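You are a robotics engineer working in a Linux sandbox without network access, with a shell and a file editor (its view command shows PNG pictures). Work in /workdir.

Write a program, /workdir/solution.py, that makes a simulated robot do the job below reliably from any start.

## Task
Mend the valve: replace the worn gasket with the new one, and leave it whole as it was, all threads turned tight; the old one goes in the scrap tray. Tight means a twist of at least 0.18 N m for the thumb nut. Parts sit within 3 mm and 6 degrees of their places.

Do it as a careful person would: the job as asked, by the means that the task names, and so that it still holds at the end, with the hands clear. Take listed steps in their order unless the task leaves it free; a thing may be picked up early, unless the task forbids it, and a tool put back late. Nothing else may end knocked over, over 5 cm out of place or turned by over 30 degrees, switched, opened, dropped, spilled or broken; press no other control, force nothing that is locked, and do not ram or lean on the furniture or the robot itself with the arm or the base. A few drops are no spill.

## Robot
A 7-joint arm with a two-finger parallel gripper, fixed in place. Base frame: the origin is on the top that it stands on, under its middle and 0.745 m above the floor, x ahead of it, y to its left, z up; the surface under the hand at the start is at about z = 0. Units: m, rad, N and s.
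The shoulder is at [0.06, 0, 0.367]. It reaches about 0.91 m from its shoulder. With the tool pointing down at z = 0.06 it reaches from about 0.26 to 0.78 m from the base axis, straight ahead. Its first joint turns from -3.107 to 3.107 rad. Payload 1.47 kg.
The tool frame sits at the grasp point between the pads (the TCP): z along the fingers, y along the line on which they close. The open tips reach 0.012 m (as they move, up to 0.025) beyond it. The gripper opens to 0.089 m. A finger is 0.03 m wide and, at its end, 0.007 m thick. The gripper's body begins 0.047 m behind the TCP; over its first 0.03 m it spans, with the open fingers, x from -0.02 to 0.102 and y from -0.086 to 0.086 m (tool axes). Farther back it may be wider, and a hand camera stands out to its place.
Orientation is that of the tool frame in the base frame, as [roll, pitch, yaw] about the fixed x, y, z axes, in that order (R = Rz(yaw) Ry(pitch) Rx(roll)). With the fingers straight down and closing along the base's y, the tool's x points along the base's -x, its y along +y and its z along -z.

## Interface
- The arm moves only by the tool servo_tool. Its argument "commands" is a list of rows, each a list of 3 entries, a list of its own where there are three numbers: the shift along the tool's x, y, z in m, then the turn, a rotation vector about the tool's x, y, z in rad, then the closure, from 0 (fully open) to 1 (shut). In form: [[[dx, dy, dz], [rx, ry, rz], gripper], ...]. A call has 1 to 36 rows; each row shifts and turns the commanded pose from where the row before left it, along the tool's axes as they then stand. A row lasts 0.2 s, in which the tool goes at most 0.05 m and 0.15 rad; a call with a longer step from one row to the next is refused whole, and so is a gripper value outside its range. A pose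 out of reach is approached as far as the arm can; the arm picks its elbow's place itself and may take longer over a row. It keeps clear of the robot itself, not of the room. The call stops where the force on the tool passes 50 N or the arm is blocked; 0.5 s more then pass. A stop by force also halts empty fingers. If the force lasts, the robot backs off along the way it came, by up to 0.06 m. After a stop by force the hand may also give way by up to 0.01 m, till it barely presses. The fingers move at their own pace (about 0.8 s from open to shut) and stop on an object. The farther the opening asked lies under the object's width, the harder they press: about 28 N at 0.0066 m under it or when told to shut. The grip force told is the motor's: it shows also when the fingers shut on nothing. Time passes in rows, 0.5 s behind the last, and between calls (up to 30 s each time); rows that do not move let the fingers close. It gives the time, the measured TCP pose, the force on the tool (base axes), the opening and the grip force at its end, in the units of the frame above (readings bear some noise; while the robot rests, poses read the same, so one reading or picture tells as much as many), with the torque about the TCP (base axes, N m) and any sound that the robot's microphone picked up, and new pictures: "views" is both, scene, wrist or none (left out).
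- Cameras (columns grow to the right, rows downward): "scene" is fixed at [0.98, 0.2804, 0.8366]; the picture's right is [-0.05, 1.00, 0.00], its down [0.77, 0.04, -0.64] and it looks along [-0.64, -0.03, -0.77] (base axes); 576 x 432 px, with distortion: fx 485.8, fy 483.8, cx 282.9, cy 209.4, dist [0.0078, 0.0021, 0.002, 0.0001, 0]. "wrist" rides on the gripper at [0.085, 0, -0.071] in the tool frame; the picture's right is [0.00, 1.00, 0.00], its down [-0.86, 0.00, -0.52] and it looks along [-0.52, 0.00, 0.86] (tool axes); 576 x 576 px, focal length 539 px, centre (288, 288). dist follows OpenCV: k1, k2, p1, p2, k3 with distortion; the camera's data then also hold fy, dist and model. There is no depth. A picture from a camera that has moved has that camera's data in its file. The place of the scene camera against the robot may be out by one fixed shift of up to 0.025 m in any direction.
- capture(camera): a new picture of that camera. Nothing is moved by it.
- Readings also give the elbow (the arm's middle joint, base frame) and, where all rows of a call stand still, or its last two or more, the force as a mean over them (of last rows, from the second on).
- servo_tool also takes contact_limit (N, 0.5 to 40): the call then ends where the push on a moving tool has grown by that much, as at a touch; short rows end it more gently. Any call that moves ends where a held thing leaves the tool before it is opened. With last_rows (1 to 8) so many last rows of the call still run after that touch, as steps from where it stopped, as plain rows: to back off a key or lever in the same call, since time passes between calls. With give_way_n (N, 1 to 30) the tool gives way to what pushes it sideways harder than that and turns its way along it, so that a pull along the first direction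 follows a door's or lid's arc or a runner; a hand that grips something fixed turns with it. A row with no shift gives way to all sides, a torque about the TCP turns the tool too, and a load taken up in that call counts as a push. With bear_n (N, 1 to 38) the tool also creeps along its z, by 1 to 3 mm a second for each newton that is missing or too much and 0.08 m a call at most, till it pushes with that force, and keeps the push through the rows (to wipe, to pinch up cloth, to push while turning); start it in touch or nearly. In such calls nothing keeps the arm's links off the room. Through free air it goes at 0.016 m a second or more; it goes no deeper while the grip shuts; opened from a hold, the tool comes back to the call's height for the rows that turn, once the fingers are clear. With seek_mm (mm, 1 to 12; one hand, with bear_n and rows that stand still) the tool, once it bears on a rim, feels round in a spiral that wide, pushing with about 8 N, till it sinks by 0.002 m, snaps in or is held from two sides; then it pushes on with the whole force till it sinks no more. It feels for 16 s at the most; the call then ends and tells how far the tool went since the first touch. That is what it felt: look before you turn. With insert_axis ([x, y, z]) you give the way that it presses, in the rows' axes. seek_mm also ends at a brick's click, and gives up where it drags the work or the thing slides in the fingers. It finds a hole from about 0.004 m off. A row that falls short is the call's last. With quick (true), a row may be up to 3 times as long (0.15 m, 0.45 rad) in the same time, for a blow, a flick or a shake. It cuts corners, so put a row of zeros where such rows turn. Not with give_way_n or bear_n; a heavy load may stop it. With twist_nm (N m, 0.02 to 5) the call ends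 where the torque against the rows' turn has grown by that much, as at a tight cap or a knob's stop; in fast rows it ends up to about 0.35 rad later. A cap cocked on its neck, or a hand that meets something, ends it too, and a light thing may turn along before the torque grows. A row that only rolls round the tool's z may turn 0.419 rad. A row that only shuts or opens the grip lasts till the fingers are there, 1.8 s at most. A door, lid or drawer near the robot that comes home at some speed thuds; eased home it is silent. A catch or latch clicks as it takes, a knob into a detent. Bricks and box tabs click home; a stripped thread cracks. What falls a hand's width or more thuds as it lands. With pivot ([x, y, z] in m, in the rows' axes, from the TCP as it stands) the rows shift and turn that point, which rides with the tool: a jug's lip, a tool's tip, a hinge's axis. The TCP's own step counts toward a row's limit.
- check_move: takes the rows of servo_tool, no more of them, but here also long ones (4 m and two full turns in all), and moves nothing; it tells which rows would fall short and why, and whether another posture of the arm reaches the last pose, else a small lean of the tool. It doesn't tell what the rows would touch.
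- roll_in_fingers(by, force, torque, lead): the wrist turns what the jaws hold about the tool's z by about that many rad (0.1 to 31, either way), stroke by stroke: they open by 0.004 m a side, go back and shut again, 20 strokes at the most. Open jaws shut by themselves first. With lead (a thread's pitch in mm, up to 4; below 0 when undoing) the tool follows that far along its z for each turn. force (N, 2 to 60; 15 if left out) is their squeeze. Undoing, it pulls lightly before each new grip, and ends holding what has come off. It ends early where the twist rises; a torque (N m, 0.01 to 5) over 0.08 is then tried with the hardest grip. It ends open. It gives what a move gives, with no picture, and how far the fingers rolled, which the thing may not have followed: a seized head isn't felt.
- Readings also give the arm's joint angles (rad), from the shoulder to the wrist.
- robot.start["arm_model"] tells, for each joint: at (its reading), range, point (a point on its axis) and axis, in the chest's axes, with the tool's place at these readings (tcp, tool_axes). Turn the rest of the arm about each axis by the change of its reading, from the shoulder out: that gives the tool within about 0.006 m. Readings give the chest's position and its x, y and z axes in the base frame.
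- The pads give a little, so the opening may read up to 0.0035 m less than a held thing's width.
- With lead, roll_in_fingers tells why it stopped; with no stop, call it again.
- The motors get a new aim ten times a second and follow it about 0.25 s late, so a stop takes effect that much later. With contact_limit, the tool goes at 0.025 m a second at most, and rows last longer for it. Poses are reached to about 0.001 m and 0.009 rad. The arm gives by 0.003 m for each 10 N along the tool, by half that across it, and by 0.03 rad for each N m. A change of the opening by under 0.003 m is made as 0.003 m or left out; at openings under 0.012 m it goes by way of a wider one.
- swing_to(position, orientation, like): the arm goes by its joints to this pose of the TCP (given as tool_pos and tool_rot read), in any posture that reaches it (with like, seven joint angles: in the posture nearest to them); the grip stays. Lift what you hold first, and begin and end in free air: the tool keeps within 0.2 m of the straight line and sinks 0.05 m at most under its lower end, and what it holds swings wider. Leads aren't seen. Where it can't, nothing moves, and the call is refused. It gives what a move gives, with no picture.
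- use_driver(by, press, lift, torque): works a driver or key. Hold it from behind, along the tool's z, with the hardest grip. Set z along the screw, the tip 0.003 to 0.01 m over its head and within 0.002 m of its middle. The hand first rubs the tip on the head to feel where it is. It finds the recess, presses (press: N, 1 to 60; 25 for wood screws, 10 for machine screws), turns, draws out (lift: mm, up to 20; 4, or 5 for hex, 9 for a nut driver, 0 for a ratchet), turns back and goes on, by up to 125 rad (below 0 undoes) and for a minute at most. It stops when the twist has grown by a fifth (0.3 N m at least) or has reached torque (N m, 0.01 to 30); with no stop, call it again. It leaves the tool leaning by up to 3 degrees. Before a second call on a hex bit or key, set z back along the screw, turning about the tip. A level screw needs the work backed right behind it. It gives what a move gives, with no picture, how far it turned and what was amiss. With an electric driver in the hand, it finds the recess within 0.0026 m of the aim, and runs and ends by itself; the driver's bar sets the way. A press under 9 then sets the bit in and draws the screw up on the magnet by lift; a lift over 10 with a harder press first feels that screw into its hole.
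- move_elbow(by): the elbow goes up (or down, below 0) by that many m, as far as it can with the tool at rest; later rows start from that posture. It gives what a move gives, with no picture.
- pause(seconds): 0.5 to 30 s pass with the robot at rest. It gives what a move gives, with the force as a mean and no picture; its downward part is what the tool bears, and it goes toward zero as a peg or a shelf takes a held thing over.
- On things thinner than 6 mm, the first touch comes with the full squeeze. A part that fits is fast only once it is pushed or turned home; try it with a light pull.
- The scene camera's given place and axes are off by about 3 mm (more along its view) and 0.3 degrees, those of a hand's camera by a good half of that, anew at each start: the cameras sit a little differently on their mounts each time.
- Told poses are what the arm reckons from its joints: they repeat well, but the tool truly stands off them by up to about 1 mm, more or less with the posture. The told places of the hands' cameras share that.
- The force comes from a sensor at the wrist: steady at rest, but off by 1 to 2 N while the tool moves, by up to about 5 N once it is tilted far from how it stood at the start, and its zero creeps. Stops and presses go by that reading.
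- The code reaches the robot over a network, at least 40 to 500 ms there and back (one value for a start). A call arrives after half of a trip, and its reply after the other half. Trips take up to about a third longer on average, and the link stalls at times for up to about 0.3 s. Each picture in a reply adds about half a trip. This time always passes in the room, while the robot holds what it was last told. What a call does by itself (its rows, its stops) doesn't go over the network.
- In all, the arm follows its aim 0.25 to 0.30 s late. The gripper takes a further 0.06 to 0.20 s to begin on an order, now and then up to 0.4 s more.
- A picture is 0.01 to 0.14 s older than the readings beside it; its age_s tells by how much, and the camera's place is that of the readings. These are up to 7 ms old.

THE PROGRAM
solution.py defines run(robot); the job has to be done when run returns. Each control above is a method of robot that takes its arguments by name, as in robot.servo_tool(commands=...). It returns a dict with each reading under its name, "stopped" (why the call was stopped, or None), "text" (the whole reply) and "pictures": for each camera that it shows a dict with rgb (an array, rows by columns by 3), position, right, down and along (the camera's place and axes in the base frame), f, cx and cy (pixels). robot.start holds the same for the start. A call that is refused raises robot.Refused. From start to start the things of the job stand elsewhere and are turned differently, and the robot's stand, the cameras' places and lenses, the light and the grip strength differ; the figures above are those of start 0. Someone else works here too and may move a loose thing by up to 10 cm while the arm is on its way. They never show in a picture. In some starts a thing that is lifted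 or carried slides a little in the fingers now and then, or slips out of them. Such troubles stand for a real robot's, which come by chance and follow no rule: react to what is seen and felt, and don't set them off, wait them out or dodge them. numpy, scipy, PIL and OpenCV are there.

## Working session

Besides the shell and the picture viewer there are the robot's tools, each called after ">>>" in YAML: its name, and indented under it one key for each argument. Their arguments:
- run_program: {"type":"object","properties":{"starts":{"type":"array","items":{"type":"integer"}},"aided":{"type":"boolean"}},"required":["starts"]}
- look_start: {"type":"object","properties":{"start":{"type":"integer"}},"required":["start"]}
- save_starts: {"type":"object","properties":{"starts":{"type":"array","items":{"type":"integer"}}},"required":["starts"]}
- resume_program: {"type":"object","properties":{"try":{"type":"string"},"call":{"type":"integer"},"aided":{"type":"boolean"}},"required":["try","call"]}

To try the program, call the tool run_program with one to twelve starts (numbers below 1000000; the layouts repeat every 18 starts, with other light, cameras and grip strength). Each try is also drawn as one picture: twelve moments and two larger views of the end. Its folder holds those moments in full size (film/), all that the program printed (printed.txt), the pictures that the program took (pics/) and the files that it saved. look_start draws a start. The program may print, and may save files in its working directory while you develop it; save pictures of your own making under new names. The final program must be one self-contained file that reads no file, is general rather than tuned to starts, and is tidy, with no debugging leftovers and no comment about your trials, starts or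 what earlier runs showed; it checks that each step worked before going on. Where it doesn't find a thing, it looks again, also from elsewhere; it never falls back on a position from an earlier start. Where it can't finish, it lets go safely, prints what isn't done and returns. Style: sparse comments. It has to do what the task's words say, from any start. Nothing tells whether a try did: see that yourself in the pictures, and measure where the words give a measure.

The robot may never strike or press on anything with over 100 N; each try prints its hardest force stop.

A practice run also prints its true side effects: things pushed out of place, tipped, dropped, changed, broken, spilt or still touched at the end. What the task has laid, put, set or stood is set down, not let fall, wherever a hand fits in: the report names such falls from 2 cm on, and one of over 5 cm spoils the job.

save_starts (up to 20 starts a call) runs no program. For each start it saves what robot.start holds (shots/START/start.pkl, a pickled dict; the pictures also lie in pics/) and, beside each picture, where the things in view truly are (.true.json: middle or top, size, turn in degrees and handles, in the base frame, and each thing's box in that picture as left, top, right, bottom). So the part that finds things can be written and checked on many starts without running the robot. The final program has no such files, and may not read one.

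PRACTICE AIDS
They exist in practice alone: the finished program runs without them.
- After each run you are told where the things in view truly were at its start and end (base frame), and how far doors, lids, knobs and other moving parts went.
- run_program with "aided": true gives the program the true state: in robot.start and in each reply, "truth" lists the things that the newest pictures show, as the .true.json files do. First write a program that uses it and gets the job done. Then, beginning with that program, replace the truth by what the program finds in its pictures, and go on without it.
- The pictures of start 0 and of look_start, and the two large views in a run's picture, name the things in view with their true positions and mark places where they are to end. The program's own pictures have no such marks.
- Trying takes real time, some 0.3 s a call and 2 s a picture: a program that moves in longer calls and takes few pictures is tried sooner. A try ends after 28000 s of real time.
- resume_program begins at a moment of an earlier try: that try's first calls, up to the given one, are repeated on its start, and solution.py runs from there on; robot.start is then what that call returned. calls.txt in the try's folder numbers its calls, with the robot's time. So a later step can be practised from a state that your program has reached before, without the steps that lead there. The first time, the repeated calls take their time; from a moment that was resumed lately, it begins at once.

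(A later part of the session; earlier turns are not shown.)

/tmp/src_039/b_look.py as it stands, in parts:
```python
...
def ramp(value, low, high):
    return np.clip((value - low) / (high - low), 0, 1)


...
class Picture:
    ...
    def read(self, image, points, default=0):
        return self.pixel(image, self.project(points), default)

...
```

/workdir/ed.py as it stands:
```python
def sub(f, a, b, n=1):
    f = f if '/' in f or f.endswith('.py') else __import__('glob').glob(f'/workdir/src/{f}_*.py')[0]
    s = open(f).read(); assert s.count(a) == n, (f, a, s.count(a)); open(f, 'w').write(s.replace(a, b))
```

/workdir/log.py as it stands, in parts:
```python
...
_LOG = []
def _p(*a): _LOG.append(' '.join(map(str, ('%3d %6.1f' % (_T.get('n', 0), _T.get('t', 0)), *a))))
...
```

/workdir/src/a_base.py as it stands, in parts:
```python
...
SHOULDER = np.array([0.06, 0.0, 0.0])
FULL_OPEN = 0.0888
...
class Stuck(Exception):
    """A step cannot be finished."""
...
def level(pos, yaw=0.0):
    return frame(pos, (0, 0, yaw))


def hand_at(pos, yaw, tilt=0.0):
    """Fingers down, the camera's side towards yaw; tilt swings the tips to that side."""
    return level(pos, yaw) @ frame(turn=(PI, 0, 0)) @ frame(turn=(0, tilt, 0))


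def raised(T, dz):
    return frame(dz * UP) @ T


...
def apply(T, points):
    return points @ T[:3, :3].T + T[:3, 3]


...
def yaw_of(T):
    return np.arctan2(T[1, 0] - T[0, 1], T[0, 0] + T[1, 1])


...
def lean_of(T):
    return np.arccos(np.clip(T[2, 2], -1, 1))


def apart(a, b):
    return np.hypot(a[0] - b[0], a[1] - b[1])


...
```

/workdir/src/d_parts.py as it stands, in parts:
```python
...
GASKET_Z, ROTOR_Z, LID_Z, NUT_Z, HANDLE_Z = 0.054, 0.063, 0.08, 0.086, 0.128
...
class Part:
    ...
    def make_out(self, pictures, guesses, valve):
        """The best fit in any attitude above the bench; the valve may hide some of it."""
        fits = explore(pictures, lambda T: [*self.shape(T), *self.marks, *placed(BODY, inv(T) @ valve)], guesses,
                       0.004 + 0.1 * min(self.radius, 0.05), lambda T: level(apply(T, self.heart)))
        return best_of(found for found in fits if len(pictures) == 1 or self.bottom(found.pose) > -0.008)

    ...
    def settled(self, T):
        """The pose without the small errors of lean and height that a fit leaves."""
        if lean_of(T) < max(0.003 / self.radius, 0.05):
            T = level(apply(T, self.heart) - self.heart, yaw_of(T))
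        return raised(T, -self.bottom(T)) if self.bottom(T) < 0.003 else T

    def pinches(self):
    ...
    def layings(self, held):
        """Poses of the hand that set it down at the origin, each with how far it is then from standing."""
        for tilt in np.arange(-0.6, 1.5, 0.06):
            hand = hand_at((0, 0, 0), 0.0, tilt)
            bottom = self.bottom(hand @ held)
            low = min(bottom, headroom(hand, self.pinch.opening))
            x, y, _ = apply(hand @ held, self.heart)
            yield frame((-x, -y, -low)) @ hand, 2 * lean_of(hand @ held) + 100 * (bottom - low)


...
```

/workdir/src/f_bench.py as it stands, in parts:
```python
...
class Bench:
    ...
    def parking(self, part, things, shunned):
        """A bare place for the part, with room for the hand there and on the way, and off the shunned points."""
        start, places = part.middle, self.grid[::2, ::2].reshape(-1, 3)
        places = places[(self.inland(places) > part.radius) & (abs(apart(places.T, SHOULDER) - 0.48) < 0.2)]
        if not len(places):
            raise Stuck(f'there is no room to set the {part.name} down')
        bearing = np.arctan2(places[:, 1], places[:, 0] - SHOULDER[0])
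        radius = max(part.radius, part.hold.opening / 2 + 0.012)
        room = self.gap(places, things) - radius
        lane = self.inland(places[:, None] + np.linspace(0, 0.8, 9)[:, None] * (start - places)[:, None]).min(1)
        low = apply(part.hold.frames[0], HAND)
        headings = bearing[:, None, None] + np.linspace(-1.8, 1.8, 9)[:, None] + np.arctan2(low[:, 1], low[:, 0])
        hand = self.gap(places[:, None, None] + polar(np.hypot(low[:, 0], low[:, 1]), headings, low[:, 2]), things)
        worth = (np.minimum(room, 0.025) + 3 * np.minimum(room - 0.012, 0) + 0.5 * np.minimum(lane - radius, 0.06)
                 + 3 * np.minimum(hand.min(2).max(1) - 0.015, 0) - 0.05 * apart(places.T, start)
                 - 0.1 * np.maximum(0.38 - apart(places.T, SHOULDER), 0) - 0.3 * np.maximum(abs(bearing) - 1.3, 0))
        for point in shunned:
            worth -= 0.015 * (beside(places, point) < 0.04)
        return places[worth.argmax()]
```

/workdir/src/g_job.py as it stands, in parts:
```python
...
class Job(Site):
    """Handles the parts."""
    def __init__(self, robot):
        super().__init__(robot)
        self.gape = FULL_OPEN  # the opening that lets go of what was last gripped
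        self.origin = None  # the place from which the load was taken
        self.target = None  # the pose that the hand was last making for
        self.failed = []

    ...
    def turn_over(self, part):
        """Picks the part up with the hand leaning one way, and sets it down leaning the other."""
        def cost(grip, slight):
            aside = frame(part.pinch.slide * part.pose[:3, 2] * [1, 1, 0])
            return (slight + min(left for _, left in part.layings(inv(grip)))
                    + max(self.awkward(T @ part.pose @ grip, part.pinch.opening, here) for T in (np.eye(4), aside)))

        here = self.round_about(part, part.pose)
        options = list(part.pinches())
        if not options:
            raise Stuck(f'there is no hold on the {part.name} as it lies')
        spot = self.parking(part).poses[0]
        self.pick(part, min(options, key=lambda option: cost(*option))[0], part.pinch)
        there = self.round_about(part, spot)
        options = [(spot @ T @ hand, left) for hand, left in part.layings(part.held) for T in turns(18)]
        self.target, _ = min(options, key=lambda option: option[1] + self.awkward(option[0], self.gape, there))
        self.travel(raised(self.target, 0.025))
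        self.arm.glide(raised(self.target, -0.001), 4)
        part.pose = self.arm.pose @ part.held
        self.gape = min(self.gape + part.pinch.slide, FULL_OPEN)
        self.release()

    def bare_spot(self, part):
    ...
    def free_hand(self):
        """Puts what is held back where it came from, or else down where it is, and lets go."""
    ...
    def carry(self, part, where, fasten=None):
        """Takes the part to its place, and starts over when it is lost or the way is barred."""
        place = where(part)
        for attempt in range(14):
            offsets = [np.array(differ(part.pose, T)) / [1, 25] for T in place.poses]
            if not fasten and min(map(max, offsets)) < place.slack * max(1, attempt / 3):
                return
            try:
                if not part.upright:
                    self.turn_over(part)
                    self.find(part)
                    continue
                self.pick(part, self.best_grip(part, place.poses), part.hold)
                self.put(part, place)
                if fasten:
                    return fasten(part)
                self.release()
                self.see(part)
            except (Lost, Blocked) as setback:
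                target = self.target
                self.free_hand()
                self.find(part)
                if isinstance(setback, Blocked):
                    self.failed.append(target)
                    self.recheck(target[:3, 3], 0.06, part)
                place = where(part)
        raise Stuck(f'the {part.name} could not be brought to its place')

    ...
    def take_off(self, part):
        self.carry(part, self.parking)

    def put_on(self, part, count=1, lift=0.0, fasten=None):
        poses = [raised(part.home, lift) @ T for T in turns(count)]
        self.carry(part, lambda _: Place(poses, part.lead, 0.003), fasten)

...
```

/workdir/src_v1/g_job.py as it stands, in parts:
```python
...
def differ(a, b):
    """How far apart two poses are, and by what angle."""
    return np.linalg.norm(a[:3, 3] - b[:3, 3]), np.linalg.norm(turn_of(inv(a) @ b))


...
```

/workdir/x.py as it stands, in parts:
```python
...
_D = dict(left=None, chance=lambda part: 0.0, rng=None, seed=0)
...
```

View /workdir/pics/m.png

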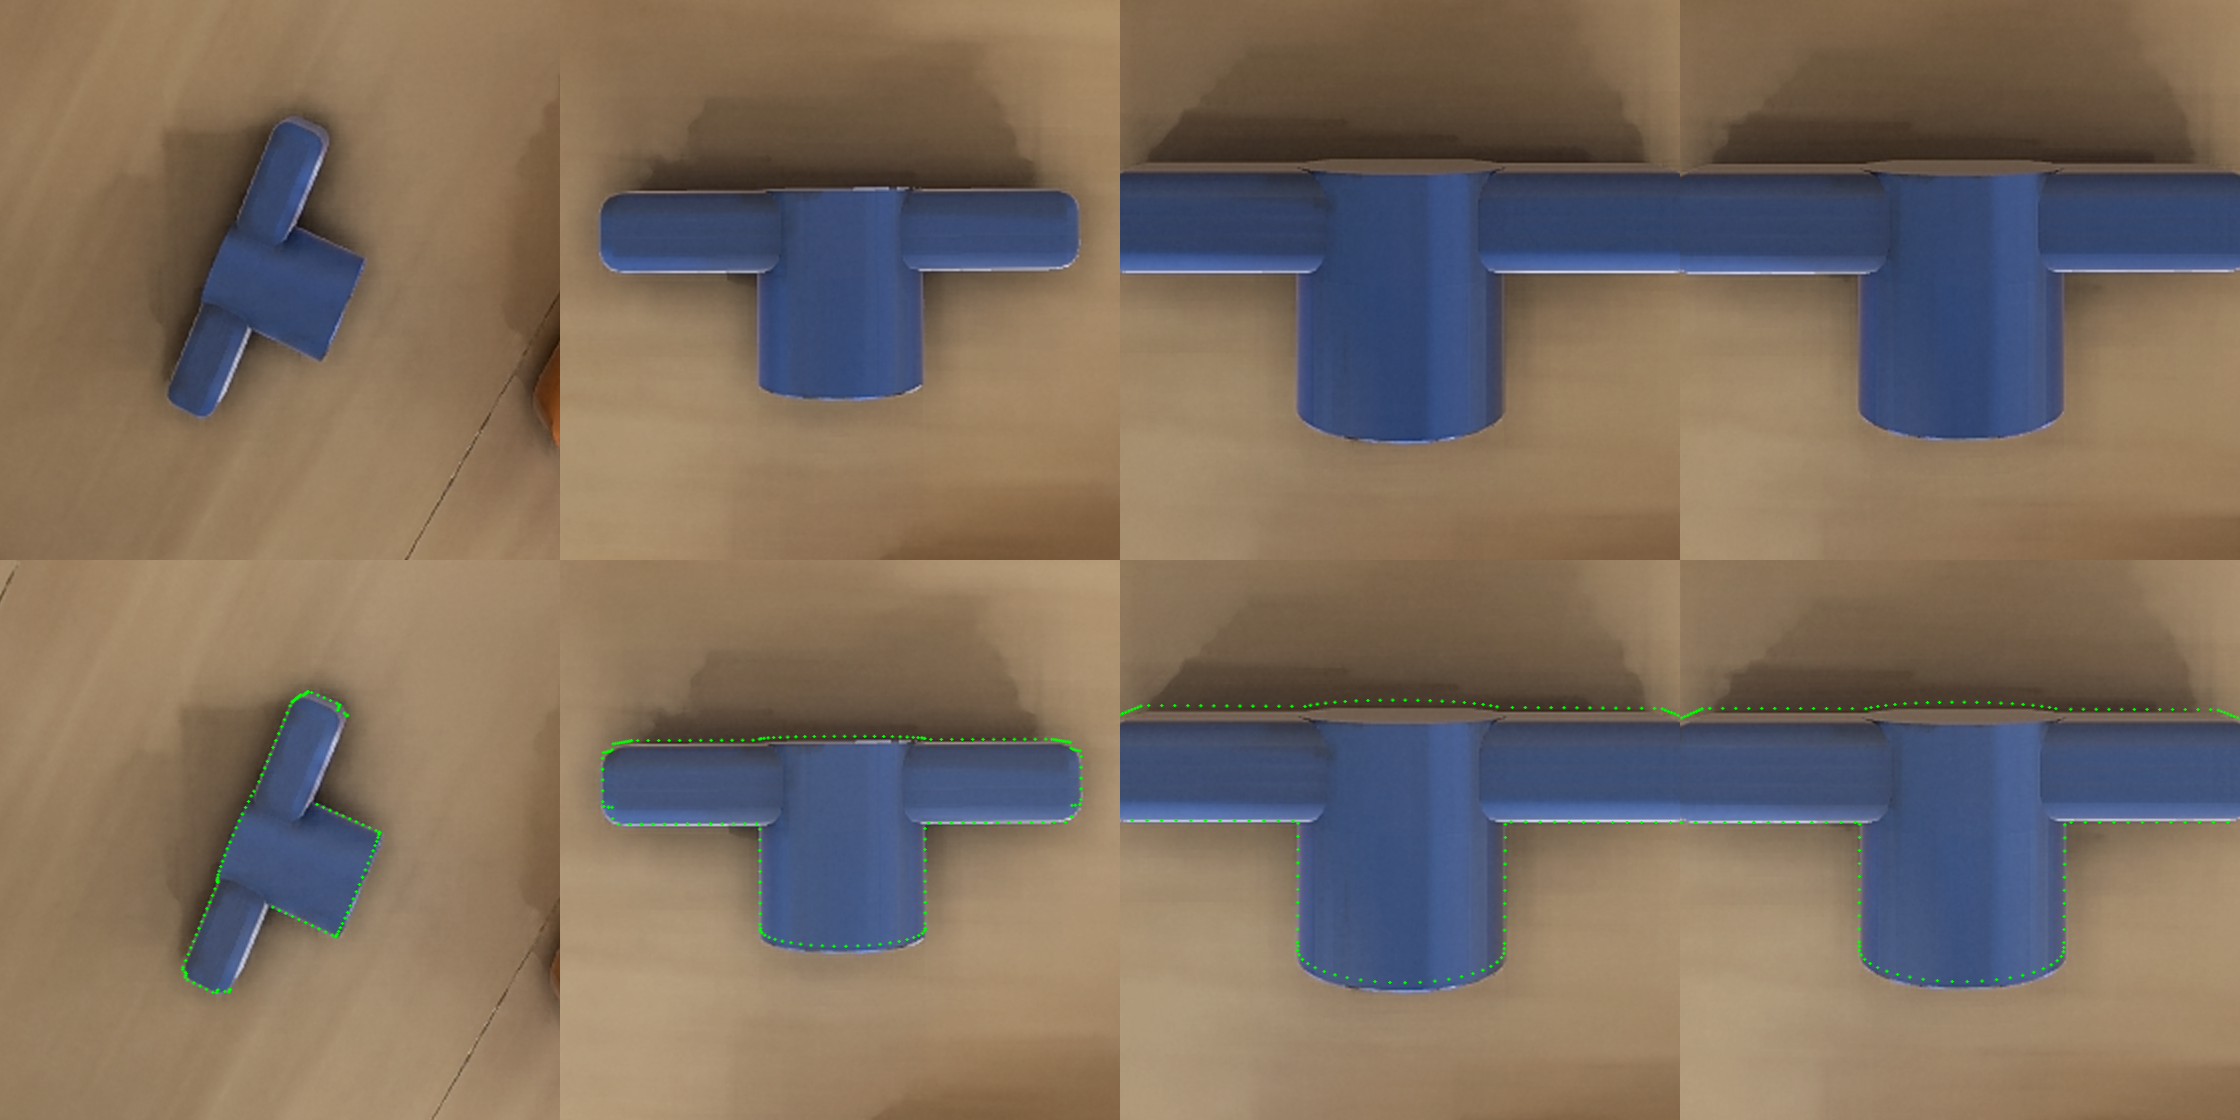

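```bash
cd /workdir && cat > /tmp/e3.py <<'E'
import sys; sys.path.append('/workdir')
from ed import sub
sub('d', '''        """The best fit in any attitude above the bench; the valve may hide some of it."""
''', '''        """The best fit in any attitude; the valve may hide some of it."""
        def possible(T):
            points = apply(T, self.hull)
            return np.all(points[:, 2] > GASKET_Z * (apart(points.T, valve[:3, 3]) < 0.05) - 0.009)

''')
sub('d', "if len(pictures) == 1 or self.bottom(found.pose) > -0.008)", "if len(pictures) == 1 or possible(found.pose))")
sub('d', '''        if lean_of(T) < max(0.003 / self.radius, 0.05):
            T = level(apply(T, self.heart) - self.heart, yaw_of(T))
        return raised(T, -self.bottom(T)) if self.bottom(T) < 0.003 else T
''', '''        if lean_of(T) > max(0.003 / self.radius, 0.05):
            return T
        x, y, z = apply(T, self.heart) - self.heart
        return level((x, y, z * (z > 0.003)), yaw_of(T))
''')
sub('d', '''        for tilt in np.arange(-0.6, 1.5, 0.06):
            hand = hand_at((0, 0, 0), 0.0, tilt)
            bottom = self.bottom(hand @ held)
''', '''        topples = np.arctan2(self.solids[0].size, self.heart[2])
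        for tilt in np.arange(-0.6, 1.5, 0.06):
            hand = hand_at((0, 0, 0), 0.0, tilt)
            bottom, lean = self.bottom(hand @ held), lean_of(hand @ held)
''')
sub('d', "2 * lean_of(hand @ held) + 100 * (bottom - low)", "2 * lean + 2 * ramp(lean / topples, 0.7, 1.1) + 100 * (bottom - low)")
sub('f', '''        for point in shunned:
''', '''        if not part.upright:
            worth -= 0.3 * abs(apart(places.T, SHOULDER) - 0.5)
        for point in shunned:
''')
sub('g', '''        self.gape = min(self.gape + part.pinch.slide, FULL_OPEN)
''', '''        self.gape = min(self.gape + part.pinch.slide, FULL_OPEN)
        self.tried.append(self.target)
''')
s = open('/workdir/src/g_job.py').read().replace('self.failed', 'self.tried'); open('/workdir/src/g_job.py', 'w').write(s)
sub('g', "        self.tried = []\n", "        self.tried = []  # poses of the hand that did not lead to the goal\n")
sub('g', "        tried = sum(distance < 0.012 and angle < 0.4 for distance, angle in (differ(hand, T) for T in self.tried))\n",
 "        tried = sum(distance < 0.012 and angle < 0.4 for distance, angle in (differ(hand, T) for T in self.tried))\n")
E
python3 /tmp/e3.py && cat > stress.py <<'E'


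# ---- development: drop parts again and again ----
_D['once'] = False
def _chance(part):
    was, _D['once'] = _D['once'], False
    return float(was)
_D['chance'] = _chance
_RES = []
def _cycle(job, part, count, fold=1):
    for k in range(count):
        _D['once'] = True
        n0 = len(_LOG); _p('CYCLE', part.name, k)
        job.tried = []
        try:
            if k % 2 == 0: job.take_off(part)
            else: job.put_on(part, fold, 0.0007 * (part is job.handle))
            ok = True
        except Stuck as e:
            ok = False
        new = _LOG[n0:]
        lean = [l.split('lean ')[1].split()[0] for l in new if '  found' in l]
        _RES.append('%s%d:%s%s' % (part.name.split()[0], k, '/'.join(lean[:8]), '' if ok else ' FAIL'))
        if not ok:
            job.free_hand()
            if apart(part.middle, job.valve[:3, 3]) < 0.1 and part is not job.handle: raise Stuck('in the way')
            return
def _steps(job):
    S = [('survey', job.survey)]
    def add(part, n, fold=1): S.append((part.name, _cycle, job, part, n, fold) if n else (part.name, job.take_off, part))
    add(job.handle, _N['handle'])
    if any(_N[k] for k in ('lid', 'rotor', 'worn')):
        for nut in job.nuts: add(nut, 0)
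        add(job.lid, _N['lid'])
    if any(_N[k] for k in ('rotor', 'worn')): add(job.rotor, _N['rotor'])
    if _N['worn']: add(job.worn, _N['worn'], 5)
    return S
Job.steps = _steps
_run2 = run
def run(robot):
    _run2(robot); print(' '.join(_RES))
E
cat drop.py stress.py > x.py; echo "_N = dict(handle=7, lid=0, rotor=0, worn=0)" >> x.py; ./mk.sh x.py
```

```text
1671 solution.py
```

>>> run_program:
  starts: [68,62,69,70,71,72]
  aided: true

```text
start 68: the program ran to its end; ended at 1392 s after 465 calls; force stops 0; side effects: none; picture: runs/041_start68/film.png
truly, at the start (base frame, m): new gasket middle [0.35, 0.426, 0.005], turned 151.0 degrees; valve rotor middle [0.223, 0.272, 0.106], turned 45.0 degrees; valve lid middle [0.213, 0.282, 0.1], turned 45.0 degrees; thumb nut middle [0.169, 0.326, 0.095], turned 45.0 degrees; thumb nut middle [0.203, 0.199, 0.096], turned 45.0 degrees; thumb nut middle [0.296, 0.292, 0.096], turned 45.0 degrees; valve handle middle [0.223, 0.272, 0.145], turned 45.0 degrees; valve scrap top [0.435, 0.576, 0.004], turned 45.0 degrees
truly, at the end (base frame, m): new gasket middle [0.35, 0.426, 0.005], turned 151.0 degrees; valve rotor middle [0.222, 0.272, 0.106], turned 45.0 degrees; valve lid middle [0.213, 0.282, 0.1], turned 45.0 degrees; thumb nut middle [0.169, 0.326, 0.095], turned 45.0 degrees; thumb nut middle [0.203, 0.199, 0.096], turned 45.0 degrees; thumb nut middle [0.296, 0.292, 0.096], turned 45.0 degrees; valve handle middle [0.303, 0.519, 0.015], turned -50.0 degrees; valve scrap top [0.435, 0.576, 0.004], turned 45.0 degrees; scrap tray middle [0.435, 0.576, 0.011], turned 45.0 degrees; leaflet middle [0.01, 0.416, 0.133], turned 37.0 degrees
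459 1392.0 END cpu 244 {'FIND': 14, 'UNTWIST': 4, 'BLOCKED': 2, 'CRAMPED': 4, 'slipped': 3, 'TURNOVER': 12}
handle0: handle1:0/104/105/179/167/104/104/104 FAIL

start 62: the program ran to its end; ended at 1910 s after 577 calls; force stops 0; side effects: none; picture: runs/041_start62/film.png
truly, at the start (base frame, m): new gasket middle [0.463, -0.026, 0.005], turned 171.0 degrees; valve rotor middle [0.3, 0.085, 0.106], turned 0.0 degrees; valve lid middle [0.3, 0.099, 0.1], turned 0.0 degrees; thumb nut middle [0.3, 0.161, 0.095], turned 0.0 degrees; thumb nut middle [0.234, 0.047, 0.096], turned 0.0 degrees; thumb nut middle [0.366, 0.047, 0.096], turned 0.0 degrees; valve handle middle [0.3, 0.085, 0.145], turned 0.0 degrees; valve scrap top [0.665, 0.15, 0.004], turned 0.0 degrees
truly, at the end (base frame, m): new gasket middle [0.463, -0.026, 0.005], turned 171.0 degrees; valve rotor middle [0.3, 0.085, 0.106], turned 0.0 degrees; valve lid middle [0.3, 0.099, 0.1], turned 0.0 degrees; thumb nut middle [0.3, 0.161, 0.096], turned 0.0 degrees; thumb nut middle [0.234, 0.047, 0.096], turned 0.0 degrees; thumb nut middle [0.366, 0.047, 0.096], turned 0.0 degrees; valve handle middle [0.291, 0.204, 0.016], turned 115.0 degrees; valve scrap top [0.665, 0.15, 0.004], turned 0.0 degrees
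571 1909.4 END cpu 329 {'FIND': 20, 'UNTWIST': 7, 'BLOCKED': 11, 'CRAMPED': 4, 'slipped': 3, 'TURNOVER': 17}
handle0:179/179/179/102/0 handle1:0 handle2:81/78/78/79/80/81/79/80 FAIL

start 69: the program ran to its end; ended at 724 s after 198 calls; force stops 0; side effects: valve handle on the floor; picture: runs/041_start69/film.png
truly, at the start (base frame, m): new gasket middle [0.687, -0.006, 0.005], turned -159.0 degrees; valve lid middle [0.5, 0.099, 0.1], turned 0.0 degrees; thumb nut middle [0.5, 0.161, 0.095], turned 0.0 degrees; thumb nut middle [0.434, 0.047, 0.096], turned 0.0 degrees; thumb nut middle [0.566, 0.047, 0.096], turned 0.0 degrees; valve handle middle [0.5, 0.085, 0.145], turned 0.0 degrees; valve scrap top [0.865, 0.15, 0.004], turned 0.0 degrees
truly, at the end (base frame, m): new gasket middle [0.687, -0.006, 0.005], turned -159.0 degrees; valve rotor middle [0.501, 0.085, 0.106], turned 0.0 degrees; valve lid middle [0.5, 0.099, 0.1], turned 0.0 degrees; thumb nut middle [0.5, 0.161, 0.095], turned 0.0 degrees; thumb nut middle [0.434, 0.047, 0.096], turned 0.0 degrees; thumb nut middle [0.566, 0.047, 0.096], turned 0.0 degrees; valve scrap top [0.865, 0.15, 0.004], turned 0.0 degrees
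196  724.2 END cpu 326 {'FIND': 1, 'slipped': 1}
handle0: FAIL

start 70: the program ran to its end; ended at 1643 s after 552 calls; force stops 0; side effects: none; picture: runs/041_start70/film.png
truly, at the start (base frame, m): new gasket middle [0.377, 0.343, 0.005], turned -36.0 degrees; valve rotor middle [0.187, 0.308, 0.106], turned 45.0 degrees; valve lid middle [0.178, 0.317, 0.1], turned 45.0 degrees; thumb nut middle [0.134, 0.361, 0.095], turned 45.0 degrees; thumb nut middle [0.168, 0.234, 0.096], turned 45.0 degrees; thumb nut middle [0.261, 0.327, 0.096], turned 45.0 degrees; valve handle middle [0.187, 0.308, 0.145], turned 45.0 degrees; valve scrap top [0.4, 0.612, 0.004], turned 45.0 degrees; leaflet middle [-0.014, 0.456, 0.133], turned 36.0 degrees
truly, at the end (base frame, m): new gasket middle [0.377, 0.343, 0.005], turned -36.0 degrees; valve rotor middle [0.187, 0.307, 0.106], turned 45.0 degrees; valve lid middle [0.178, 0.317, 0.1], turned 45.0 degrees; thumb nut middle [0.134, 0.361, 0.095], turned 45.0 degrees; thumb nut middle [0.168, 0.234, 0.096], turned 45.0 degrees; thumb nut middle [0.261, 0.327, 0.096], turned 45.0 degrees; valve handle middle [0.338, 0.238, 0.018], turned 20.0 degrees; valve scrap top [0.4, 0.612, 0.004], turned 45.0 degrees
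540 1642.7 END cpu 243 {'FIND': 14, 'UNTWIST': 2, 'slipped': 6, 'TURNOVER': 8}
handle0: handle1:0 handle2:0 handle3:0/17 handle4: handle5:0/179/104/104/179/104/180/104 handle6:

start 71: the program ran to its end; ended at 2714 s after 991 calls; force stops 0; side effects: none; picture: runs/041_start71/film.png
truly, at the start (base frame, m): new gasket middle [0.294, 0.215, 0.005], turned -46.0 degrees; valve rotor middle [0.187, 0.308, 0.106], turned 45.0 degrees; valve lid middle [0.178, 0.317, 0.1], turned 45.0 degrees; thumb nut middle [0.134, 0.361, 0.095], turned 45.0 degrees; thumb nut middle [0.168, 0.234, 0.096], turned 45.0 degrees; thumb nut middle [0.261, 0.327, 0.096], turned 45.0 degrees; valve handle middle [0.187, 0.308, 0.145], turned 45.0 degrees; valve scrap top [0.4, 0.612, 0.004], turned 45.0 degrees; leaflet middle [-0.03, 0.428, 0.133], turned 43.0 degrees
truly, at the end (base frame, m): new gasket middle [0.294, 0.215, 0.005], turned -46.0 degrees; valve rotor middle [0.187, 0.307, 0.106], turned 45.0 degrees; valve lid middle [0.178, 0.317, 0.1], turned 45.0 degrees; thumb nut middle [0.134, 0.361, 0.095], turned 45.0 degrees; thumb nut middle [0.168, 0.234, 0.096], turned 45.0 degrees; thumb nut middle [0.261, 0.327, 0.096], turned 49.0 degrees; valve handle middle [0.228, 0.599, 0.018], turned -100.0 degrees; valve scrap top [0.401, 0.613, 0.004], turned 45.0 degrees; scrap tray middle [0.401, 0.613, 0.011], turned 45.0 degrees; leaflet middle [-0.045, 0.409, 0.133], turned 41.0 degrees
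975 2713.8 END cpu 520 {'FIND': 32, 'UNTWIST': 6, 'BLOCKED': 6, 'CRAMPED': 1, 'slipped': 8, 'TURNOVER': 25}
handle0: handle1:0/180/105/0 handle2:0 handle3:101/0 handle4:179/180/104/179/104/179/105/104 handle5:0 handle6:104/104/105/104/105/104/105/105 FAIL

start 72: the program ran to its end; ended at 1120 s after 339 calls; force stops 0; side effects: valve handle on the floor; picture: runs/041_start72/film.png
truly, at the start (base frame, m): new gasket middle [0.493, 0.31, 0.005], turned -9.0 degrees; valve rotor middle [0.329, 0.308, 0.106], turned 45.0 degrees; valve lid middle [0.319, 0.317, 0.1], turned 45.0 degrees; thumb nut middle [0.275, 0.361, 0.095], turned 45.0 degrees; thumb nut middle [0.309, 0.234, 0.096], turned 45.0 degrees; thumb nut middle [0.402, 0.327, 0.096], turned 45.0 degrees; valve handle middle [0.329, 0.308, 0.145], turned 45.0 degrees; valve scrap top [0.626, 0.421, 0.004], turned -52.0 degrees; leaflet middle [0.194, 0.542, 0.133], turned 30.0 degrees
truly, at the end (base frame, m): new gasket middle [0.493, 0.31, 0.005], turned -9.0 degrees; valve rotor middle [0.329, 0.308, 0.106], turned 45.0 degrees; valve lid middle [0.319, 0.317, 0.1], turned 45.0 degrees; thumb nut middle [0.275, 0.361, 0.095], turned 45.0 degrees; thumb nut middle [0.309, 0.234, 0.096], turned 45.0 degrees; thumb nut middle [0.402, 0.327, 0.096], turned 45.0 degrees; valve handle middle [0.915, -0.135, -0.73], turned 101.0 degrees; valve scrap top [0.626, 0.421, 0.004], turned -52.0 degrees; scrap tray middle [0.626, 0.421, 0.011], turned -52.0 degrees
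335 1119.8 END cpu 446 {'FIND': 7, 'UNTWIST': 1, 'BLOCKED': 1, 'CRAMPED': 1, 'slipped': 2, 'TURNOVER': 5}
handle0:104/103/103/103/105/0 handle1: FAIL
```

```bash
cd /workdir && for s in 71 68; do echo == $s; grep -A900 "CYCLE handle [16]" runs/041_start$s/log.txt | grep "reach\|turned\|found\|RAISE\|hand handle\|CYCLE\|servo" | cut -c1-200 | tail -62; done
```

```text
== 71
637 1741.4   hand handle #186 [0.72, 0.69] chg [-0.2, 0.1, 0.2] [-0.0, -0.3, 0.3] w 0.0299 27.9 | true [0.188, 0.307, 0.175] yaw -135.0 tilt 1 err [-0.7, -0.1, 0.7] dyaw -179.4
639 1747.2     servo_tool {'contact_limit': 4} z 0.1615 F [-0.1, 0.4, 1.6] T 0.0 w 0.0299 [] stopped in row 19: touch; cp now lies on the row's line, as far along as the tool got
642 1750.2 CYCLE handle 6
642 1750.2   reach handle [ 1.18  0.33  0.16 -0.39 -0.    0.   -0.  ] awk 0.09
655 1782.4   hand handle #190 [0.69, 0.72] chg [-0.2, -0.1, -0.1] [0.1, 0.1, -0.1] w 0.0299 28.0 | true [0.188, 0.307, 0.146] yaw -135.0 tilt 0 err [-0.4, 0.2, 1.4] dyaw -179.9
658 1790.4     servo_tool {} z 0.1989 F [-0.3, 0.5, 1.1] T 0.0 w 0.0421 ['heard: thud'] 
659 1791.7 RAISE LOST it slipped out of the fingers
673 1817.4   found #193 [0.05, 0.0] [292.4, 393.3, 19.8] [-55.5, -0.0, 97.8] lean 104 | true [0.276, 0.392, 0.015] yaw 98.0 tilt 106 err [-0.4, -1.0, 0.4] dyaw -0.2
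673 1817.4   reach handle [ 1.07  0.45  0.02 -0.93  0.    0.08  0.  ] awk 2.81
679 1847.4     servo_tool {'contact_limit': 15} z 0.0781 F [0.6, 1.6, 2.1] T 0.03 w 0.0889 [] stopped in row 6: touch; cp now lies on the row's line, as far along as the tool got
679 1847.4 RAISE BLOCKED the arm was stopped on its way
691 1871.5   found #198 [0.99] [292.4, 393.4, 20.1] [-55.5, -0.3, 97.4] lean 104 | true [0.276, 0.392, 0.015] yaw 98.0 tilt 106 err [-0.4, -0.9, 0.7] dyaw -0.6
694 1888.3   reach handle [ 1.1   0.44  0.03  2.18 -0.01 -0.43  0.  ] awk 6.44
700 1915.1     servo_tool {'contact_limit': 15} z 0.1095 F [-1.1, 2.0, 2.5] T -0.05 w 0.0889 [] stopped in row 7: touch; cp now lies on the row's line, as far along as the tool got
700 1915.1 RAISE BLOCKED the arm was stopped on its way
712 1942.1   found #203 [0.98] [292.6, 393.4, 20.5] [-55.4, -0.4, 97.3] lean 105 | true [0.276, 0.392, 0.015] yaw 98.0 tilt 106 err [-0.2, -0.9, 1.1] dyaw -0.7
715 1959.7   reach handle [ 1.08  0.44  0.02 -0.94  0.01  0.78  0.  ] awk 6.07
723 1983.9     servo_tool {'contact_limit': 15} z 0.108 F [-1.2, 1.7, 1.9] T -0.04 w 0.0886 [] stopped in row 3: touch; cp now lies on the row's line, as far along as the tool got
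723 1983.9 RAISE BLOCKED the arm was stopped on its way
735 2008.0   found #209 [0.96] [292.5, 393.4, 20.1] [-55.5, -0.4, 97.4] lean 104 | true [0.276, 0.392, 0.015] yaw 98.0 tilt 106 err [-0.3, -0.9, 0.8] dyaw -0.6
738 2028.0   reach handle [ 1.08  0.44  0.02  2.2  -0.01  0.1  -0.  ] awk 4.33
741 2049.0     servo_tool {'contact_limit': 15} z 0.1159 F [-0.3, -0.4, 2.4] T -0.01 w 0.0889 [] stopped in row 3: touch; cp now lies on the row's line, as far along as the tool got
741 2049.0 RAISE BLOCKED the arm was stopped on its way
753 2075.1   found #214 [0.99] [292.6, 393.6, 20.3] [-55.3, -0.3, 97.5] lean 105 | true [0.276, 0.392, 0.015] yaw 98.0 tilt 106 err [-0.1, -0.7, 0.7] dyaw -0.5
756 2094.1   reach handle [ 1.09  0.44  0.03 -0.95  0.    0.09  0.  ] awk 3.78
759 2111.6     servo_tool {'contact_limit': 15} z 0.1086 F [-0.5, 1.2, 1.9] T -0.03 w 0.0889 [] stopped in row 5: touch; cp now lies on the row's line, as far along as the tool got
759 2111.6 RAISE BLOCKED the arm was stopped on its way
771 2135.3   found #219 [0.99] [292.4, 393.1, 20.2] [-55.5, -0.3, 97.5] lean 104 | true [0.276, 0.392, 0.015] yaw 98.0 tilt 106 err [-0.4, -1.1, 0.8] dyaw -0.5
774 2154.7   reach handle [ 1.11  0.43  0.02 -0.97  0.    0.25  0.  ] awk 5.06
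777 2172.2     servo_tool {'contact_limit': 15} z 0.1089 F [-1.6, 1.2, 2.0] T -0.06 w 0.0889 [] stopped in row 5: touch; cp now lies on the row's line, as far along as the tool got
777 2172.2 RAISE BLOCKED the arm was stopped on its way
789 2195.4   found #224 [0.99] [292.4, 393.1, 19.9] [-55.4, 0.1, 98.0] lean 105 | true [0.276, 0.392, 0.015] yaw 98.0 tilt 106 err [-0.4, -1.2, 0.4] dyaw -0.0
792 2213.9   reach handle [ 1.07  0.44  0.03 -0.94 -0.   -0.44  0.  ] awk 3.71
803 2244.4   hand handle #231 [0.93, 0.92] chg [-0.3, -0.1, 0.3] [-0.8, -0.0, -0.1] w 0.0839 27.3 | true [0.276, 0.391, 0.015] yaw 98.0 tilt 105 err [-0.3, -0.0, 0.9] dyaw -0.2
810 2264.6   turned [247.4, 581.2, 24.2] [-53.8, 0.1, 50.0] lean 110 hand [ 1.29  0.62  0.03 -1.99  0.   -0.36 -0.  ]
820 2290.0   found #232 [0.96] [248.8, 579.7, 20.2] [-55.3, -0.4, 49.7] lean 105 | true [0.236, 0.591, 0.015] yaw 50.0 tilt 106 err [-0.1, -0.5, 0.6] dyaw -0.3
820 2290.0   reach handle [ 1.3   0.62  0.02  1.15 -0.01  0.09 -0.  ] awk 0.34
828 2321.7   hand handle #238 [0.34, 0.37] chg [0.0, 0.0, -0.0] [-0.0, -0.0, 0.0] w 0.0839 27.9 | true [0.236, 0.591, 0.015] yaw 50.0 tilt 105 err [0.8, -1.1, 0.2] dyaw -0.0
834 2336.9   turned [268.8, 477.7, 11.9] [-47.1, -0.1, 30.0] lean 55 hand [ 1.18  0.53  0.03  0.91  0.    0.96 -0.  ]
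844 2359.4   found #239 [0.0, 0.0] [243.1, 526.8, 35.4] [1.8, -0.3, 47.7] lean 178 
844 2359.4   reach handle [ 1.23  0.55  0.02  0.86 -0.    0.84 -0.  ] awk 0.11
852 2392.6   hand handle #245 [0.92, 0.92] chg [0.5, -0.0, 0.8] [1.7, -0.2, -0.1] w 0.0839 28.0 | true [0.243, 0.528, 0.018] yaw 30.0 tilt 180 err [0.5, -1.0, -0.4] dyaw 85.8
859 2413.1   turned [251.0, 480.1, 26.0] [53.4, -0.2, -29.8] lean 111 hand [ 1.2   0.5   0.03 -0.15  0.   -0.36  0.  ]
869 2433.9   found #246 [0.94] [251.9, 480.5, 19.3] [55.6, 0.7, -30.7] lean 104 | true [0.244, 0.467, 0.015] yaw -30.0 tilt 106 err [-0.6, -1.2, 0.1] dyaw -0.7
869 2433.9   reach handle [ 1.2   0.49  0.02 -0.15  0.01 -0.11 -0.  ] awk 0.01
877 2463.8   hand handle #252 [0.9, 0.89] chg [-0.7, -0.3, 0.3] [0.2, -0.1, 0.4] w 0.0839 27.7 | true [0.244, 0.467, 0.015] yaw -30.0 tilt 106 err [-1.2, -1.5, -0.1] dyaw -0.5
882 2477.5     servo_tool {'contact_limit': 4} z 0.0291 F [0.1, -0.4, 1.2] T -0.04 w 0.0839 [] stopped in row 19: touch; cp now lies on the row's line, as far along as the tool got
884 2480.3   turned [262.8, 466.6, 14.4] [55.5, -0.3, -69.9] lean 76 hand [ 1.19  0.49  0.03 -0.84  0.   -0.6   0.  ]
894 2502.4   found #253 [0.86] [256.3, 464.5, 20.3] [55.5, 1.0, -72.5] lean 104 | true [0.241, 0.46, 0.015] yaw -71.0 tilt 106 err [-0.8, -0.9, 0.9] dyaw -1.5
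894 2502.4   reach handle [ 1.2   0.49  0.02 -0.87  0.02 -0.1  -0.  ] awk 0.35
902 2535.6   hand handle #259 [0.85, 0.9] chg [0.3, -0.5, 0.8] [0.4, -0.3, 0.7] w 0.0839 27.7 | true [0.241, 0.46, 0.015] yaw -71.0 tilt 106 err [-1.3, -0.8, 0.4] dyaw -1.4
909 2553.1   turned [268.8, 519.8, 15.1] [56.3, -0.8, -129.3] lean 79 hand [ 1.21  0.56  0.02 -1.91  0.   -0.54 -0.  ]
919 2578.6   found #260 [0.95] [264.4, 523.3, 20.0] [55.4, 1.0, -130.6] lean 105 | true [0.252, 0.534, 0.015] yaw -129.0 tilt 106 err [-0.7, 0.1, 0.6] dyaw -1.6
919 2578.6   reach handle [ 1.25  0.57  0.03  1.2  -0.02 -0.43  0.  ] awk 1.73
937 2622.4   hand handle #270 [0.39, 0.3] chg [1.3, 0.5, 1.1] [0.9, 0.5, 0.4] w 0.0839 27.9 | true [0.251, 0.533, 0.015] yaw -129.0 tilt 105 err [-0.2, -0.2, 0.8] dyaw 0.7
943 2639.0   turned [252.4, 528.3, 5.6] [21.6, 0.3, -149.6] lean 22 hand [1.22 0.56 0.04 0.88 0.   1.02 0.  ]
953 2661.0   found #271 [0.98] [259.7, 518.6, 0.0] [0.0, -0.0, -160.0] lean 0 | true [0.26, 0.52, 0.018] yaw -160.0 tilt 0 err [-0.3, -1.4, -0.5] dyaw 0.0
953 2661.0   reach handle [ 1.2   0.56  0.03 -0.85 -0.   -0.    0.  ] awk 0.09
961 2692.0   hand handle #277 [0.84, 0.85] chg [-0.4, -0.2, 0.2] [-0.0, 0.0, -0.1] w 0.0299 27.7 | true [0.26, 0.52, 0.018] yaw -160.0 tilt 0 err [-0.8, -0.4, 0.1] dyaw 0.1
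965 2699.5   hand handle #278 [0.77, 0.79] chg [0.4, -0.0, -0.2] [0.1, -0.4, 0.0] w 0.0299 27.9 | true [0.227, 0.598, 0.029] yaw -100.0 tilt 0 err [-0.0, -0.5, 0.2] dyaw -0.1
967 2703.2     servo_tool {'contact_limit': 4} z 0.0334 F [-0.6, -0.4, 1.1] T 0.01 w 0.0299 [] stopped in row 9: touch; cp now lies on the row's line, as far along as the tool got
970 2706.2 RAISE STUCK the handle could not be brought to its place
== 68
 71  171.3   hand handle #26 [0.92, 0.93] chg [0.4, 0.1, 0.6] [0.0, -0.2, -0.1] w 0.0299 27.7 | true [0.342, 0.174, 0.018] yaw 1.0 tilt 0 err [0.2, -0.5, 0.1] dyaw -0.5
 74  178.7     servo_tool {} z 0.1978 F [0.1, 0.1, -0.2] T 0.0 w 0.042 ['heard: thud'] 
 75  180.1 RAISE LOST it slipped out of the fingers
 87  204.0   found #29 [0.18, 0.0] [228.6, 109.1, 19.6] [-55.5, -1.2, 19.7] lean 104 | true [0.223, 0.125, 0.015] yaw -159.0 tilt 106 err [-0.5, -0.1, 0.3] dyaw 178.7
 90  223.1   reach handle [ 0.67  0.21  0.02 -1.88  0.02  0.25  0.  ] awk 4.00
101  257.4 RAISE BLOCKED the handle could not be gripped
116  291.0   found #36 [0.97] [228.7, 110.2, 19.9] [-55.4, -0.4, 20.0] lean 105 | true [0.223, 0.126, 0.015] yaw -160.0 tilt 106 err [-0.2, 0.0, 0.4] dyaw -180.0
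119  312.9   reach handle [ 0.65  0.21  0.02  1.28 -0.01  0.27 -0.  ] awk 3.50
134  367.6   hand handle #43 [0.38, 0.61] chg [0.3, 0.1, -0.4] [-7.6, 0.3, -0.1] w 0.084 27.6 | true [0.223, 0.126, 0.015] yaw -160.0 tilt 105 err [0.8, -1.9, -2.2] dyaw 179.8
141  392.2   turned [298.0, 484.4, 14.7] [-56.9, -0.2, 9.7] lean 83 hand [ 1.13  0.55  0.03  0.62  0.    0.78 -0.  ]
145  400.6     servo_tool {} z 0.3969 F [1.7, -1.5, -0.4] T 0.17 w 0.0887 ['out of reach, approached as far as the arm can: row 2 (row 2: joint 1 at its end (1 is at the shoulder); short by 0.023 m an
145  400.6 RAISE CRAMPED a pose is out of reach
155  420.8   found #44 [0.65] [289.2, 534.7, 35.4] [1.0, -0.2, 29.1] lean 179 
158  439.9   reach handle [ 1.16  0.58  0.02  0.59 -0.    0.68 -0.  ] awk 1.49
165  464.4     servo_tool {'contact_limit': 5} z 0.0382 F [3.0, -3.5, -0.1] T 0.32 w 0.0887 [] stopped in row 12: touch; cp now lies on the row's line, as far along as the tool got
168  469.2   hand handle #51 [0.87, 0.88] chg [0.1, 0.7, 0.7] [0.6, 0.3, -0.4] w 0.084 27.4 | true [0.289, 0.536, 0.018] yaw -169.0 tilt 180 err [0.3, -0.3, -0.5] dyaw -109.6
170  475.5     servo_tool {} z 0.229 F [2.9, -3.3, -0.3] T 0.31 w 0.0092 ['heard: thud'] stopped in row 9: the held thing left the tool; cp is now the measured one
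170  475.5 RAISE LOST a part slipped out of the fingers
185  505.0   found #54 [0.15, 0.0] [295.2, 460.3, 41.3] [10.5, -7.7, 83.6] lean 167 | true [0.298, 0.458, 0.024] yaw -169.0 tilt 167 err [0.1, -0.4, 0.2] dyaw -107.4
188  523.6   reach handle [ 1.09  0.51  0.03  0.69 -0.13  0.51 -0.03] awk 1.57
197  550.5   hand handle #61 [0.84, 0.83] chg [0.0, 0.0, 0.2] [-0.2, -0.1, -0.1] w 0.084 27.2 | true [0.298, 0.458, 0.024] yaw -169.0 tilt 167 err [0.0, -0.1, 0.8] dyaw -109.4
204  573.2   turned [281.7, 546.2, 29.4] [50.1, -0.0, -130.1] lean 119 hand [ 1.2   0.59  0.03 -1.9   0.   -0.36 -0.  ]
216  609.5   found #62 [0.97] [285.0, 543.2, 19.1] [55.6, 1.2, -131.9] lean 104 | true [0.272, 0.554, 0.015] yaw 50.0 tilt 106 err [0.1, 0.2, -0.1] dyaw 178.1
219  628.3   reach handle [ 1.22  0.6   0.03  1.22 -0.02 -0.42  0.  ] awk 2.25
224  651.1     servo_tool {'contact_limit': 15} z 0.0876 F [1.1, 1.6, 1.5] T -0.12 w 0.0887 [] stopped in row 7: the arm was blocked (hand on something outside); cp is now the measured 
224  651.1 RAISE BLOCKED the arm was stopped on its way
238  688.5   found #68 [0.97] [285.0, 543.4, 19.9] [55.5, 0.3, -130.9] lean 104 | true [0.272, 0.554, 0.015] yaw 50.0 tilt 106 err [0.1, 0.4, 0.6] dyaw 179.1
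242  709.2   reach handle [ 1.22  0.6   0.02  1.22 -0.01  0.1  -0.  ] awk 0.19
251  737.7   hand handle #76 [0.28, 0.39] chg [0.3, -4.6, -7.2] [-8.5, -0.0, 0.1] w 0.084 27.7 | true [0.272, 0.555, 0.016] yaw 50.0 tilt 105 err [6.5, -5.9, -0.5] dyaw 179.0
258  754.8   turned [261.8, 586.0, 9.0] [39.1, -0.2, -150.1] lean 43 hand [1.25 0.63 0.04 0.84 0.   1.02 0.  ]
270  794.7   found #77 [0.0, 0.0] [251.7, 613.0, 19.2] [55.5, -0.1, -145.3] lean 104 | true [0.242, 0.627, 0.015] yaw 35.0 tilt 106 err [0.1, -0.0, -0.1] dyaw 179.7
273  812.4   reach handle [1.29 0.66 0.03 0.88 0.   0.45 0.  ] awk 0.58
282  839.5   hand handle #84 [0.65, 0.71] chg [0.3, -1.1, 0.1] [0.2, 0.1, -0.1] w 0.084 27.3 | true [0.242, 0.627, 0.015] yaw 35.0 tilt 106 err [0.3, -0.6, -1.3] dyaw 179.7
288  854.5   turned [318.5, 502.4, 14.1] [57.3, -0.1, -109.7] lean 89 hand [1.13 0.56 0.03 1.67 0.   0.72 0.  ]
300  888.9   found #85 [0.97] [313.9, 503.8, 19.2] [55.5, 1.1, -111.9] lean 104 | true [0.298, 0.51, 0.015] yaw 70.0 tilt 106 err [0.0, -0.2, -0.1] dyaw 178.1
300  888.9   reach handle [ 1.15  0.56  0.02 -1.51  0.02 -0.1  -0.  ] awk 0.57
308  920.9   hand handle #91 [0.76, 0.8] chg [-0.1, -0.3, 0.4] [-0.0, 0.1, 0.4] w 0.084 27.0 | true [0.298, 0.51, 0.015] yaw 70.0 tilt 105 err [-0.5, 0.7, -0.0] dyaw 178.4
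315  936.7   turned [294.1, 624.2, 15.7] [57.2, -0.7, -128.9] lean 93 hand [ 1.25  0.67  0.03 -1.94  0.   -0.3  -0.  ]
317  942.6     servo_tool {} z 0.3956 F [1.2, 0.0, -0.5] T 0.05 w 0.0887 ['out of reach, approached as far as the arm can: row 6 (row 6: the arm is stretched; short by 0.001 m and 0.07 rad)'] 
317  942.6 RAISE CRAMPED a pose is out of reach
332  980.8   found #92 [0.97] [290.0, 625.9, 17.9] [55.7, 1.2, -131.3] lean 104 | true [0.277, 0.637, 0.015] yaw 50.0 tilt 106 err [0.0, -0.2, -1.2] dyaw 178.7
335 1000.8   reach handle [ 1.25  0.67  0.02  1.2  -0.02  0.29 -0.  ] awk 0.83
344 1028.3   hand handle #99 [0.4, 0.63] chg [1.2, 2.1, -0.4] [11.6, -0.1, 0.4] w 0.084 28.3 | true [0.277, 0.637, 0.015] yaw 51.0 tilt 105 err [1.7, -2.3, -2.0] dyaw 179.0
350 1042.5   turned [274.4, 584.1, 14.0] [57.3, -0.2, -129.4] lean 90 hand [ 1.25  0.63  0.03  1.2  -0.    0.72 -0.  ]
362 1076.6   found #100 [0.96] [269.5, 587.2, 19.4] [55.5, 1.8, -131.9] lean 104 | true [0.257, 0.598, 0.015] yaw 50.0 tilt 106 err [-0.5, 0.1, 0.1] dyaw 178.1
362 1076.6   reach handle [ 1.27  0.63  0.02 -1.96  0.03 -0.1  -0.  ] awk 0.48
370 1112.1   hand handle #106 [0.58, 0.77] chg [-0.6, -1.2, 0.1] [-0.5, 0.5, 2.0] w 0.0843 27.8 | true [0.257, 0.597, 0.015] yaw 50.0 tilt 105 err [-0.7, 1.3, -0.6] dyaw 179.9
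376 1127.4   turned [300.4, 642.3, 15.2] [57.2, -1.7, -88.0] lean 92 hand [ 1.25  0.68  0.03 -1.25  0.   -0.3   0.  ]
377 1130.1     servo_tool {} z 0.2934 F [0.8, -0.2, -0.4] T 0.01 w 0.0887 ['out of reach, approached as far as the arm can: row 10 (row 10: the arm is stretched; short by 0.01 m and 0.0 rad)'] 
377 1130.1 RAISE CRAMPED a pose is out of reach
378 1131.3     servo_tool {} z 0.3072 F [0.7, -0.4, -0.4] T 0.02 w 0.0887 ['out of reach, approached as far as the arm can: row 2 (row 2: the arm is stretched; short by 0.025 m and 0.0 rad)'] 
378 1131.3 RAISE CRAMPED a pose is out of reach
393 1169.2   found #107 [0.96] [296.8, 641.1, 19.0] [55.7, 1.3, -92.1] lean 103 | true [0.28, 0.642, 0.015] yaw 90.0 tilt 106 err [-0.3, -0.7, -0.1] dyaw 177.9
396 1189.9   reach handle [ 1.26  0.67  0.02 -1.27  0.02  0.23  0.  ] awk 1.03
405 1216.9   hand handle #114 [0.72, 0.66] chg [0.6, -0.5, -0.3] [0.1, -0.2, 0.0] w 0.084 27.8 | true [0.28, 0.641, 0.015] yaw 90.0 tilt 106 err [-0.0, 0.3, 0.2] dyaw 178.3
411 1233.0   turned [273.1, 585.4, 12.9] [52.4, -0.3, -129.7] lean 66 hand [ 1.25  0.63  0.03 -1.95  0.   -0.42 -0.  ]
423 1269.9   found #115 [0.58] [232.5, 617.4, 34.6] [-0.8, 0.1, -118.1] lean 179 | true [0.232, 0.618, 0.018] yaw 51.0 tilt 180 err [0.6, -0.7, -0.9] dyaw -169.1
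426 1289.9   reach handle [ 1.29  0.64  0.02  1.16 -0.    0.68 -0.  ] awk 0.67
435 1318.5   hand handle #122 [0.77, 0.77] chg [-0.1, 0.2, 0.6] [-0.1, 0.3, 0.0] w 0.084 27.9 | true [0.232, 0.618, 0.018] yaw 51.0 tilt 180 err [0.5, -0.1, -0.6] dyaw 154.7
442 1339.1   turned [312.0, 527.3, 28.5] [-49.8, -0.3, 129.3] lean 120 hand [ 1.13  0.57  0.03 -0.43  0.   -0.36 -0.  ]
454 1372.0   found #123 [0.9] [315.9, 529.4, 19.6] [-55.9, 0.5, 130.5] lean 103 | true [0.303, 0.519, 0.015] yaw -50.0 tilt 106 err [-0.2, -0.6, 0.7] dyaw -179.5
454 1372.0 RAISE STUCK the handle could not be brought to its place
```

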